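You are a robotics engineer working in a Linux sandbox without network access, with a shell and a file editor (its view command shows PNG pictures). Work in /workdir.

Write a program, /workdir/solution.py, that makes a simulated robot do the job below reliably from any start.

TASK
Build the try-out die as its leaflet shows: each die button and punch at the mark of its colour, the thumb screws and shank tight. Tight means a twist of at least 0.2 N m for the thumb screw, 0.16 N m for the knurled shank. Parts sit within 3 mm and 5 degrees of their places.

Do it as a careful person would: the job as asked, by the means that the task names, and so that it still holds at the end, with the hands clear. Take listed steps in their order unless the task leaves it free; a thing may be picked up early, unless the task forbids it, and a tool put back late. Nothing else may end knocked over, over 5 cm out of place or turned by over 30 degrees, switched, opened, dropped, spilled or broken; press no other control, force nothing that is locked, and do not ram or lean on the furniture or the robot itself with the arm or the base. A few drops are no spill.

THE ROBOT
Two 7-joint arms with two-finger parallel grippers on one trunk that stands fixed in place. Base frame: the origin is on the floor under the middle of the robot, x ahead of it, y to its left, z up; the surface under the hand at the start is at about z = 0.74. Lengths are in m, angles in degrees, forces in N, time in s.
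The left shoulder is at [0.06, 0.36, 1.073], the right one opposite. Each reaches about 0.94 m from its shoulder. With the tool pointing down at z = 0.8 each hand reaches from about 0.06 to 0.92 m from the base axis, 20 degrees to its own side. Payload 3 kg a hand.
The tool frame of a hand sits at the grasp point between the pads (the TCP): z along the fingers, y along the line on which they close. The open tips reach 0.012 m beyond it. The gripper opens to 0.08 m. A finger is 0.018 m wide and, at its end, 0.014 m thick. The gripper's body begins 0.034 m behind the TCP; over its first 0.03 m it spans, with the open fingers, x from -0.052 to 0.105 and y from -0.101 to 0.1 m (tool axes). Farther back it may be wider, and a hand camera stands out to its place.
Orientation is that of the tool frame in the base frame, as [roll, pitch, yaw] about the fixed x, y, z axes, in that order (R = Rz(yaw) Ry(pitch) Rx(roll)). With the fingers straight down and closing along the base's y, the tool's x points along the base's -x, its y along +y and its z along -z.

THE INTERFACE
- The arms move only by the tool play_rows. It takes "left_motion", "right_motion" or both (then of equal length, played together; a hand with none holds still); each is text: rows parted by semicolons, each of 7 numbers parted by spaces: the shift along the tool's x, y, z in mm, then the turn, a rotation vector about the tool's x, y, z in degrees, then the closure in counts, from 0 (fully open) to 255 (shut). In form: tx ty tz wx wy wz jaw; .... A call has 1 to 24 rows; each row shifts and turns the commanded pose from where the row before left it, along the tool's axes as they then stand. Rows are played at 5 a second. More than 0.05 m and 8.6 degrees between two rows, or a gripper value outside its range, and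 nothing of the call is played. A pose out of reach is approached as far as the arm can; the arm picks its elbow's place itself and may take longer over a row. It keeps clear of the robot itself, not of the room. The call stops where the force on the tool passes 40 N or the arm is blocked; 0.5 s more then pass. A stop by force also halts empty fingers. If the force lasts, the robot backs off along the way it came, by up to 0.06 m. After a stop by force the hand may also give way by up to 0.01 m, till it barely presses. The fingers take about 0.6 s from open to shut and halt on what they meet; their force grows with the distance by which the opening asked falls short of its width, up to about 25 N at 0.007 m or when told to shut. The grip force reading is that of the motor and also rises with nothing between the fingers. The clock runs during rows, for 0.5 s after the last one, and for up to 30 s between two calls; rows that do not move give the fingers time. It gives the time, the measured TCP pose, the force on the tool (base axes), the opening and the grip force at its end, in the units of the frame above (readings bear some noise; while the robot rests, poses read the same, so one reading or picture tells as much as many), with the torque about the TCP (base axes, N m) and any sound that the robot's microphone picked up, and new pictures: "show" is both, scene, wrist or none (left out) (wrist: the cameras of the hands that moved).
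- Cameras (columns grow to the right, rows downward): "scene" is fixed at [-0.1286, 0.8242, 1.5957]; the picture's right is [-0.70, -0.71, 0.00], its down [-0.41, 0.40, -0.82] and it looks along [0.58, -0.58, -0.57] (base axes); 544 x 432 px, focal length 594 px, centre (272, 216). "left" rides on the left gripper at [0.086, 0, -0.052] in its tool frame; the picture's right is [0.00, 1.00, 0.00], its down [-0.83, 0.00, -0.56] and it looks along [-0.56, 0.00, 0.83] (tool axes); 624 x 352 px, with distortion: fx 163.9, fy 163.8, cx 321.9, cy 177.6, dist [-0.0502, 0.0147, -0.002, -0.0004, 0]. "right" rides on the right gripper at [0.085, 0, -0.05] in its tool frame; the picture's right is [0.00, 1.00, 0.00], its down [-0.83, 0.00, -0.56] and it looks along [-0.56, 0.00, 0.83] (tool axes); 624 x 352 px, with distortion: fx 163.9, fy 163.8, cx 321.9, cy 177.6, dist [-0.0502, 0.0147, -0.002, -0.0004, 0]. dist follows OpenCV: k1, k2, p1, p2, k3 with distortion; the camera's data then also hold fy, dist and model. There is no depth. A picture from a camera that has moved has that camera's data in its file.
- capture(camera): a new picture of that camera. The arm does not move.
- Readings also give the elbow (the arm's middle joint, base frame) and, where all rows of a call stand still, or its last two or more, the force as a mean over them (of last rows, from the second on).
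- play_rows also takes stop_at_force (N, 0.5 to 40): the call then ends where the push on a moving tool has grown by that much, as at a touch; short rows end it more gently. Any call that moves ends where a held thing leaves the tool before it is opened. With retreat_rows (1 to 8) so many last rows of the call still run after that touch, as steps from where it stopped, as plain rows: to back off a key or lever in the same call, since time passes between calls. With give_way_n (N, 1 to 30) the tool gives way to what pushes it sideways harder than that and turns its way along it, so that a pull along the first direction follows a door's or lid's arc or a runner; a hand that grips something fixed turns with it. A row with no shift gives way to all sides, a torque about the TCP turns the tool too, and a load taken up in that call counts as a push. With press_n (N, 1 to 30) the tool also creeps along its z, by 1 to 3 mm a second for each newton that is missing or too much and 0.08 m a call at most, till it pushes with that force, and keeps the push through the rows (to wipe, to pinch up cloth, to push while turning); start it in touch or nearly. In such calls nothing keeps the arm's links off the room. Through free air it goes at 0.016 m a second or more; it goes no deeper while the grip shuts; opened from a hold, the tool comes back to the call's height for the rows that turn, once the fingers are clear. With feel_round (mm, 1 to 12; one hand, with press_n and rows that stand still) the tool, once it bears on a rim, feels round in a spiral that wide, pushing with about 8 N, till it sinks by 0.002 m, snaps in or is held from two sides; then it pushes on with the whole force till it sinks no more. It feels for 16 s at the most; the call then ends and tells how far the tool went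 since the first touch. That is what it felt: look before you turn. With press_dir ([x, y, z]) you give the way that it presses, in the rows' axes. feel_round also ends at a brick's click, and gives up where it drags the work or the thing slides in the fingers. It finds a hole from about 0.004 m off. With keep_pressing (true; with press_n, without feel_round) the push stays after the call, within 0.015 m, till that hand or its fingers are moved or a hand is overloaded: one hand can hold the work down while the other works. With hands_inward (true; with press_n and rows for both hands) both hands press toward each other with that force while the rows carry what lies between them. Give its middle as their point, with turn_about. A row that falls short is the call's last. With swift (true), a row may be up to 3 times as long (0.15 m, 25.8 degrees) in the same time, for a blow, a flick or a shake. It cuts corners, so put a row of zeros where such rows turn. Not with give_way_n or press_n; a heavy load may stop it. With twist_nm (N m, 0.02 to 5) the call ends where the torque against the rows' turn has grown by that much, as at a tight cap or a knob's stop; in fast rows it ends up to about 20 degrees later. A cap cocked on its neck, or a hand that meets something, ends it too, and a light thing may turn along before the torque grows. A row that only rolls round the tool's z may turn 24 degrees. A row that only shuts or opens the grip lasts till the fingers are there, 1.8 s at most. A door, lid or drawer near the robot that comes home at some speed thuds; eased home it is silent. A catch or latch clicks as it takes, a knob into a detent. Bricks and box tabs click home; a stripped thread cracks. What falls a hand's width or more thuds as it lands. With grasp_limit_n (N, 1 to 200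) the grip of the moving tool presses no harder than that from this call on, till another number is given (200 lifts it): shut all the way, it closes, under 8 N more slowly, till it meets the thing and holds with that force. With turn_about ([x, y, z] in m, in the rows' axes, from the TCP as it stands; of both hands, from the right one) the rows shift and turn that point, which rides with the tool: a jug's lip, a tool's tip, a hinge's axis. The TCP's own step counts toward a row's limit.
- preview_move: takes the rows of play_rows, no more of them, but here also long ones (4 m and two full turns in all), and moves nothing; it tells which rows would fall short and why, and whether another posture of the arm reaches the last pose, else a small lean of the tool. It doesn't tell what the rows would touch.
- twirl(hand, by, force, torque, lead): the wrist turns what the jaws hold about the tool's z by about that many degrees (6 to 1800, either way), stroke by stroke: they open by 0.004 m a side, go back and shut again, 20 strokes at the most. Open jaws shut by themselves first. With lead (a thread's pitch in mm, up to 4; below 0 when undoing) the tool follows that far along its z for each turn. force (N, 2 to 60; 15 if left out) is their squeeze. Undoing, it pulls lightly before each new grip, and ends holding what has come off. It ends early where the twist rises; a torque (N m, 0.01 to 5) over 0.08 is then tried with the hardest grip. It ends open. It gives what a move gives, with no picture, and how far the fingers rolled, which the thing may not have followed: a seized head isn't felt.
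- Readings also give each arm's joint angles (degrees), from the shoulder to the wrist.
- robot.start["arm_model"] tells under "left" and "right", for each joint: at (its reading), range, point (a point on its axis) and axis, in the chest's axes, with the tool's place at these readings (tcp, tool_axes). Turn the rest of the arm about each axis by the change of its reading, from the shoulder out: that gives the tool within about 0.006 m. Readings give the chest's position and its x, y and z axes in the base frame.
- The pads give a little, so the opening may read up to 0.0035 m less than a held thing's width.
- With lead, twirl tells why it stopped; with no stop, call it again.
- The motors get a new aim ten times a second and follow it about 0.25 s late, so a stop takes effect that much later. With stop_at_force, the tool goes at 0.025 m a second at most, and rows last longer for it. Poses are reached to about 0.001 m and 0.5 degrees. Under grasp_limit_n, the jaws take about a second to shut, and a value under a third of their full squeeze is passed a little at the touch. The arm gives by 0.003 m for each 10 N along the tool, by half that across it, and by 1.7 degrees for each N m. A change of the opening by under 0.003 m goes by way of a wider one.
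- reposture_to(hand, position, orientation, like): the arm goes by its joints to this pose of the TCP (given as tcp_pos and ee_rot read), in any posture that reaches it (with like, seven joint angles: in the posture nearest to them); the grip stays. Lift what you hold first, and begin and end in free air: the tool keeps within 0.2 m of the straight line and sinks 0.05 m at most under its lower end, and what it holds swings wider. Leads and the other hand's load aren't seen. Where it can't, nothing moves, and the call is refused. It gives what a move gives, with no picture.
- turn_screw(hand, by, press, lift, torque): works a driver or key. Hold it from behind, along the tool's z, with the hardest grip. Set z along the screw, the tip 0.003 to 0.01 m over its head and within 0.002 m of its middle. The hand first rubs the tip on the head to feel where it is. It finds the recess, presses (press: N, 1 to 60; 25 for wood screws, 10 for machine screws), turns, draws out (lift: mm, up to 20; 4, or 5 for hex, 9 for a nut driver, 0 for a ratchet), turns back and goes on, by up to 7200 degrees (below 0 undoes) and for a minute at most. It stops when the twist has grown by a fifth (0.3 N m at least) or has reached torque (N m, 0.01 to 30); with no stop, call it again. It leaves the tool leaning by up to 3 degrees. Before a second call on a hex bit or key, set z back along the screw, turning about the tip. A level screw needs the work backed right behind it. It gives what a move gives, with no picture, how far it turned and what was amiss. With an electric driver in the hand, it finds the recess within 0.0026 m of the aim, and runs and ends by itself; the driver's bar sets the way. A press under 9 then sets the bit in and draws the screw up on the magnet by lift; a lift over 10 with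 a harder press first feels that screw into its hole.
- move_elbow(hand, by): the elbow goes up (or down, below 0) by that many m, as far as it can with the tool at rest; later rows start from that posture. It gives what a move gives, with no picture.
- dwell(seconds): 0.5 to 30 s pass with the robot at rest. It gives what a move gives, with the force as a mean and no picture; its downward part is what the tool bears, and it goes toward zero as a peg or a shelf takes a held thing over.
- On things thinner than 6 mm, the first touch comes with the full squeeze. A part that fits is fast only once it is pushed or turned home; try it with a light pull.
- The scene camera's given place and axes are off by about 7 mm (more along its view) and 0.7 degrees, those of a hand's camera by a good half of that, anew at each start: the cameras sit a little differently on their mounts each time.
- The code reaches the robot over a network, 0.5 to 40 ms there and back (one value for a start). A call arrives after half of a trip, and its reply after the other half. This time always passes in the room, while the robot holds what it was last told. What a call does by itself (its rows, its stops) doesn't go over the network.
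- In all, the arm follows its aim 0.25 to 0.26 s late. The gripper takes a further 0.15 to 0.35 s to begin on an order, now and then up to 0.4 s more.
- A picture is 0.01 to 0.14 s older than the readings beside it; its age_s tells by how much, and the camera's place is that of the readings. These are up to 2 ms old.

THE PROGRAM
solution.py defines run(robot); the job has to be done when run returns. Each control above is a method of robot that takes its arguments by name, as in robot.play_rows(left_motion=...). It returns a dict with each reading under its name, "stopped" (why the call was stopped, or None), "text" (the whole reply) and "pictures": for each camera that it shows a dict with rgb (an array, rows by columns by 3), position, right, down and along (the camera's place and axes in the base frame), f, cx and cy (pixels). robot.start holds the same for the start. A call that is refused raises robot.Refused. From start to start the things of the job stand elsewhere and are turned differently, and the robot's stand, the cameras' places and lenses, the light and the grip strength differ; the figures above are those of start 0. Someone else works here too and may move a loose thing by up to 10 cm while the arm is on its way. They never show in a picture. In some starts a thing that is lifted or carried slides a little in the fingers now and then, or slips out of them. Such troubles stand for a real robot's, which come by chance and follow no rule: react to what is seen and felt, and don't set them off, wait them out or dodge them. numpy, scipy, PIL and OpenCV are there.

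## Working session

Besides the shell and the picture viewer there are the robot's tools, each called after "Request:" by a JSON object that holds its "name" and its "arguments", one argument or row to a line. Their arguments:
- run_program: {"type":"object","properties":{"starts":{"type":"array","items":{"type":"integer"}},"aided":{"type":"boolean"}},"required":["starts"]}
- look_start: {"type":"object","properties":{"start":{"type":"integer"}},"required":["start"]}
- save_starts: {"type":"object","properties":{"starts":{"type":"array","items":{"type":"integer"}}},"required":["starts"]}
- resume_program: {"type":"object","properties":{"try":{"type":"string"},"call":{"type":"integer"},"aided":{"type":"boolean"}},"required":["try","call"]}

Start 0 reads:
t: 0.0
left_tcp_pos: [0.5002, 0.3057, 1.1201]
left_ee_rot: [-180.0, 0.0, -180.0]
left_wrist_force: [0.7, -0.3, -0.9]
left_wrist_torque: [-0.03, -0.01, 0.03]
left_grip_width: 0.0798
left_grasp_force: 0.1
left_joint angles: [2.6, -20.1, 4.0, 132.5, 1.5, 67.5, 5.8]
left_elbow: [0.0297, 0.3561, 1.3976]
right_tcp_pos: [0.5886, -0.1913, 1.1008]
right_ee_rot: [-180.0, 0.0, 180.0]
right_wrist_force: [0.4, 0.2, 0.6]
right_wrist_torque: [0.01, 0.0, 0.0]
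right_grip_width: 0.0798
right_grasp_force: 0.0
right_joint angles: [13.4, 0.0, 4.3, 114.0, 0.0, 66.0, 17.7]
right_elbow: [0.1375, -0.3343, 1.3908]
chest position: [-0.0001, -0.0, 1.073]
chest axes: [[1.0, 0.0, 0.0], [0.0, 1.0, 0.0], [0.0, 0.0, 1.0]]
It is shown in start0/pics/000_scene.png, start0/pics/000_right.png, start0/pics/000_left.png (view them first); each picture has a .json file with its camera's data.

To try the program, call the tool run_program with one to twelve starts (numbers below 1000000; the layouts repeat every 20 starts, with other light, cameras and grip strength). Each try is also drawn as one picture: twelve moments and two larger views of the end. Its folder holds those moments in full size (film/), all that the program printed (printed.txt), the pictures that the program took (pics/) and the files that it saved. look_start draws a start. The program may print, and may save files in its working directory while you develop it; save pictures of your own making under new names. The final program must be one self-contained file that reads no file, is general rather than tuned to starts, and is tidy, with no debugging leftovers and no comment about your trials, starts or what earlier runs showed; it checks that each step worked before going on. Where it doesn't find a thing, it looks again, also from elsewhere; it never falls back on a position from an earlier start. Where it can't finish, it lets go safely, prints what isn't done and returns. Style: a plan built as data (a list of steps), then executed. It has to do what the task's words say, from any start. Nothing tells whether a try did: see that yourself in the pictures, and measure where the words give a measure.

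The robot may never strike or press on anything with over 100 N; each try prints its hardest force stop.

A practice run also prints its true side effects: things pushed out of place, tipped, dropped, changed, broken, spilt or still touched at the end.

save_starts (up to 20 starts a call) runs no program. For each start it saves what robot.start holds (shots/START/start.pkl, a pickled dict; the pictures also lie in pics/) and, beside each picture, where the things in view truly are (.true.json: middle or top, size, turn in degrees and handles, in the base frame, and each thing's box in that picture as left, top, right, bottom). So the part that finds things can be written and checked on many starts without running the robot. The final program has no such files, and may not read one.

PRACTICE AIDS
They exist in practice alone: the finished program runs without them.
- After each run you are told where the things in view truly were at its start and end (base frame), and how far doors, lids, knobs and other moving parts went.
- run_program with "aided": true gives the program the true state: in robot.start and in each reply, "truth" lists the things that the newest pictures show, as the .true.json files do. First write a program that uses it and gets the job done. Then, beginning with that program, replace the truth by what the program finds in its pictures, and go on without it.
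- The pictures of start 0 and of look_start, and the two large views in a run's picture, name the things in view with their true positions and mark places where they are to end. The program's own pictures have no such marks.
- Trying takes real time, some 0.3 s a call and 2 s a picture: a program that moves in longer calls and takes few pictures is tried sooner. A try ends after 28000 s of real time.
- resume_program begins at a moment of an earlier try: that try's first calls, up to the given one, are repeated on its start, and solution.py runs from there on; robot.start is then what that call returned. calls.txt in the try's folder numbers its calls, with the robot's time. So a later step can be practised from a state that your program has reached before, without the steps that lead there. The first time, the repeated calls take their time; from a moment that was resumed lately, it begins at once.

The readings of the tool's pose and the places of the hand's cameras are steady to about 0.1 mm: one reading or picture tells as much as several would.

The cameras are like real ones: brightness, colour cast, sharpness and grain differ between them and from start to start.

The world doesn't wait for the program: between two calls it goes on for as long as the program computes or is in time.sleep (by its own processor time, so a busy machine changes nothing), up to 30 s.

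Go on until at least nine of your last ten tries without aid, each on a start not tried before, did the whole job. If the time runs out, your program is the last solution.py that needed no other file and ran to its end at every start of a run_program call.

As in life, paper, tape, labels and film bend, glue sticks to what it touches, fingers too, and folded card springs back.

```bash
cd /workdir; ls -laR . | head -50; cat start0/pics/*.json; nproc; free -g; python3 -c "import cv2, numpy, scipy; print(cv2.__version__, numpy.__version__, scipy.__version__)"
```

```text
.:
total 16
drwxr-xr-x  4 agent agent 4096 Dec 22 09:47 .
drwxr-xr-x 22 root  root  4096 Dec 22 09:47 ..
drwxr-xr-x  2 agent agent 4096 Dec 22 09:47 pics
drwxr-xr-x  3 agent agent 4096 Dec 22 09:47 start0

./pics:
total 8
drwxr-xr-x 2 agent agent 4096 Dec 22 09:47 .
drwxr-xr-x 4 agent agent 4096 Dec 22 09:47 ..

./start0:
total 12
drwxr-xr-x 3 agent agent 4096 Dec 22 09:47 .
drwxr-xr-x 4 agent agent 4096 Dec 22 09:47 ..
drwxr-xr-x 2 agent agent 4096 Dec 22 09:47 pics

./start0/pics:
total 864
drwxr-xr-x 2 agent agent   4096 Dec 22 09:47 .
drwxr-xr-x 3 agent agent   4096 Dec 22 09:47 ..
-rw-r--r-- 1 agent agent    275 Jan  1  1970 000_left.json
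-rw-r--r-- 1 agent agent 260399 Jan  1  1970 000_left.png
-rw-r--r-- 1 agent agent    276 Jan  1  1970 000_right.json
-rw-r--r-- 1 agent agent 265645 Jan  1  1970 000_right.png
-rw-r--r-- 1 agent agent    199 Jan  1  1970 000_scene.json
-rw-r--r-- 1 agent agent 332282 Jan  1  1970 000_scene.png
{"position": [0.4139, 0.3057, 1.1711], "right": [0.0018, 1.0, -0.0008], "down": [0.8268, -0.001, 0.5625], "along": [0.5625, -0.0017, -0.8268], "f": 163.9, "cx": 321.9, "cy": 177.6, "fy": 163.8, "dist": [-0.0502, 0.0147, -0.002, -0.0004, 0], "model": "radial", "age_s": 0.121}{"position": [0.5039, -0.1905, 1.1514], "right": [0.0016, 1.0, -0.0008], "down": [0.8267, -0.0009, 0.5626], "along": [0.5626, -0.0017, -0.8267], "f": 163.9, "cx": 321.9, "cy": 177.6, "fy": 163.8, "dist": [-0.0502, 0.0147, -0.002, -0.0004, 0], "model": "radial", "age_s": 0.13}{"position": [-0.1286, 0.8242, 1.5957], "right": [-0.7037, -0.7105, 0.0], "down": [-0.4068, 0.4029, -0.8199], "along": [0.5826, -0.5769, -0.5725], "f": 593.5, "cx": 272.0, "cy": 216.0, "age_s": 0.12}2
               total        used        free      shared  buff/cache   available
Mem:               3           0           3           0           0           3
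Swap:              0           0           0
4.12.0 2.3.5 1.16.1
```

View /workdir/start0/pics/000_scene.png

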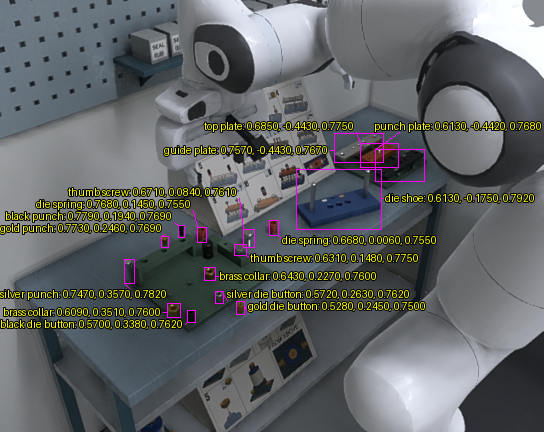

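View /workdir/start0/pics/000_right.png

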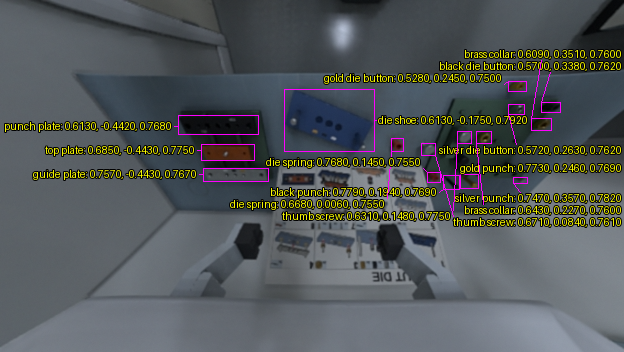

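View /workdir/start0/pics/000_left.png

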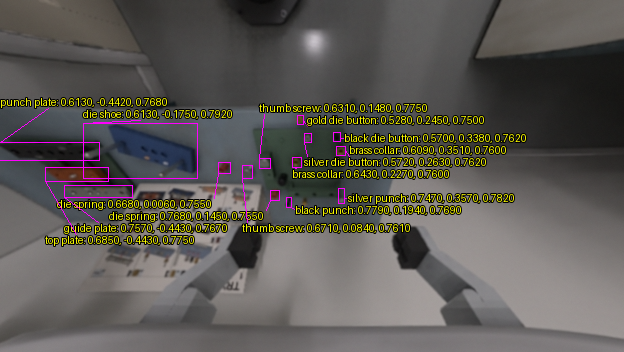

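Request:
{"name": "save_starts", "arguments": {
  "starts": [0,1,2,3,4,5,6,7,8,9,10,11,12,13,14,15,16,17,18,19]
}}

```text
shots/0: start.pkl, pics/000_scene.true.json, pics/000_right.true.json, pics/000_left.true.json
shots/1: start.pkl, pics/000_scene.true.json, pics/000_right.true.json, pics/000_left.true.json
shots/2: start.pkl, pics/000_scene.true.json, pics/000_right.true.json, pics/000_left.true.json
shots/3: start.pkl, pics/000_scene.true.json, pics/000_right.true.json, pics/000_left.true.json
shots/4: start.pkl, pics/000_scene.true.json, pics/000_right.true.json, pics/000_left.true.json
shots/5: start.pkl, pics/000_scene.true.json, pics/000_right.true.json, pics/000_left.true.json
shots/6: start.pkl, pics/000_scene.true.json, pics/000_right.true.json, pics/000_left.true.json
shots/7: start.pkl, pics/000_scene.true.json, pics/000_right.true.json, pics/000_left.true.json
shots/8: start.pkl, pics/000_scene.true.json, pics/000_right.true.json, pics/000_left.true.json
shots/9: start.pkl, pics/000_scene.true.json, pics/000_right.true.json, pics/000_left.true.json
shots/10: start.pkl, pics/000_scene.true.json, pics/000_right.true.json, pics/000_left.true.json
shots/11: start.pkl, pics/000_scene.true.json, pics/000_right.true.json, pics/000_left.true.json
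shots/12: start.pkl, pics/000_scene.true.json, pics/000_right.true.json, pics/000_left.true.json
shots/13: start.pkl, pics/000_scene.true.json, pics/000_right.true.json, pics/000_left.true.json
shots/14: start.pkl, pics/000_scene.true.json, pics/000_right.true.json, pics/000_left.true.json
shots/15: start.pkl, pics/000_scene.true.json, pics/000_right.true.json, pics/000_left.true.json
shots/16: start.pkl, pics/000_scene.true.json, pics/000_right.true.json, pics/000_left.true.json
shots/17: start.pkl, pics/000_scene.true.json, pics/000_right.true.json, pics/000_left.true.json
shots/18: start.pkl, pics/000_scene.true.json, pics/000_right.true.json, pics/000_left.true.json
shots/19: start.pkl, pics/000_scene.true.json, pics/000_right.true.json, pics/000_left.true.json
```

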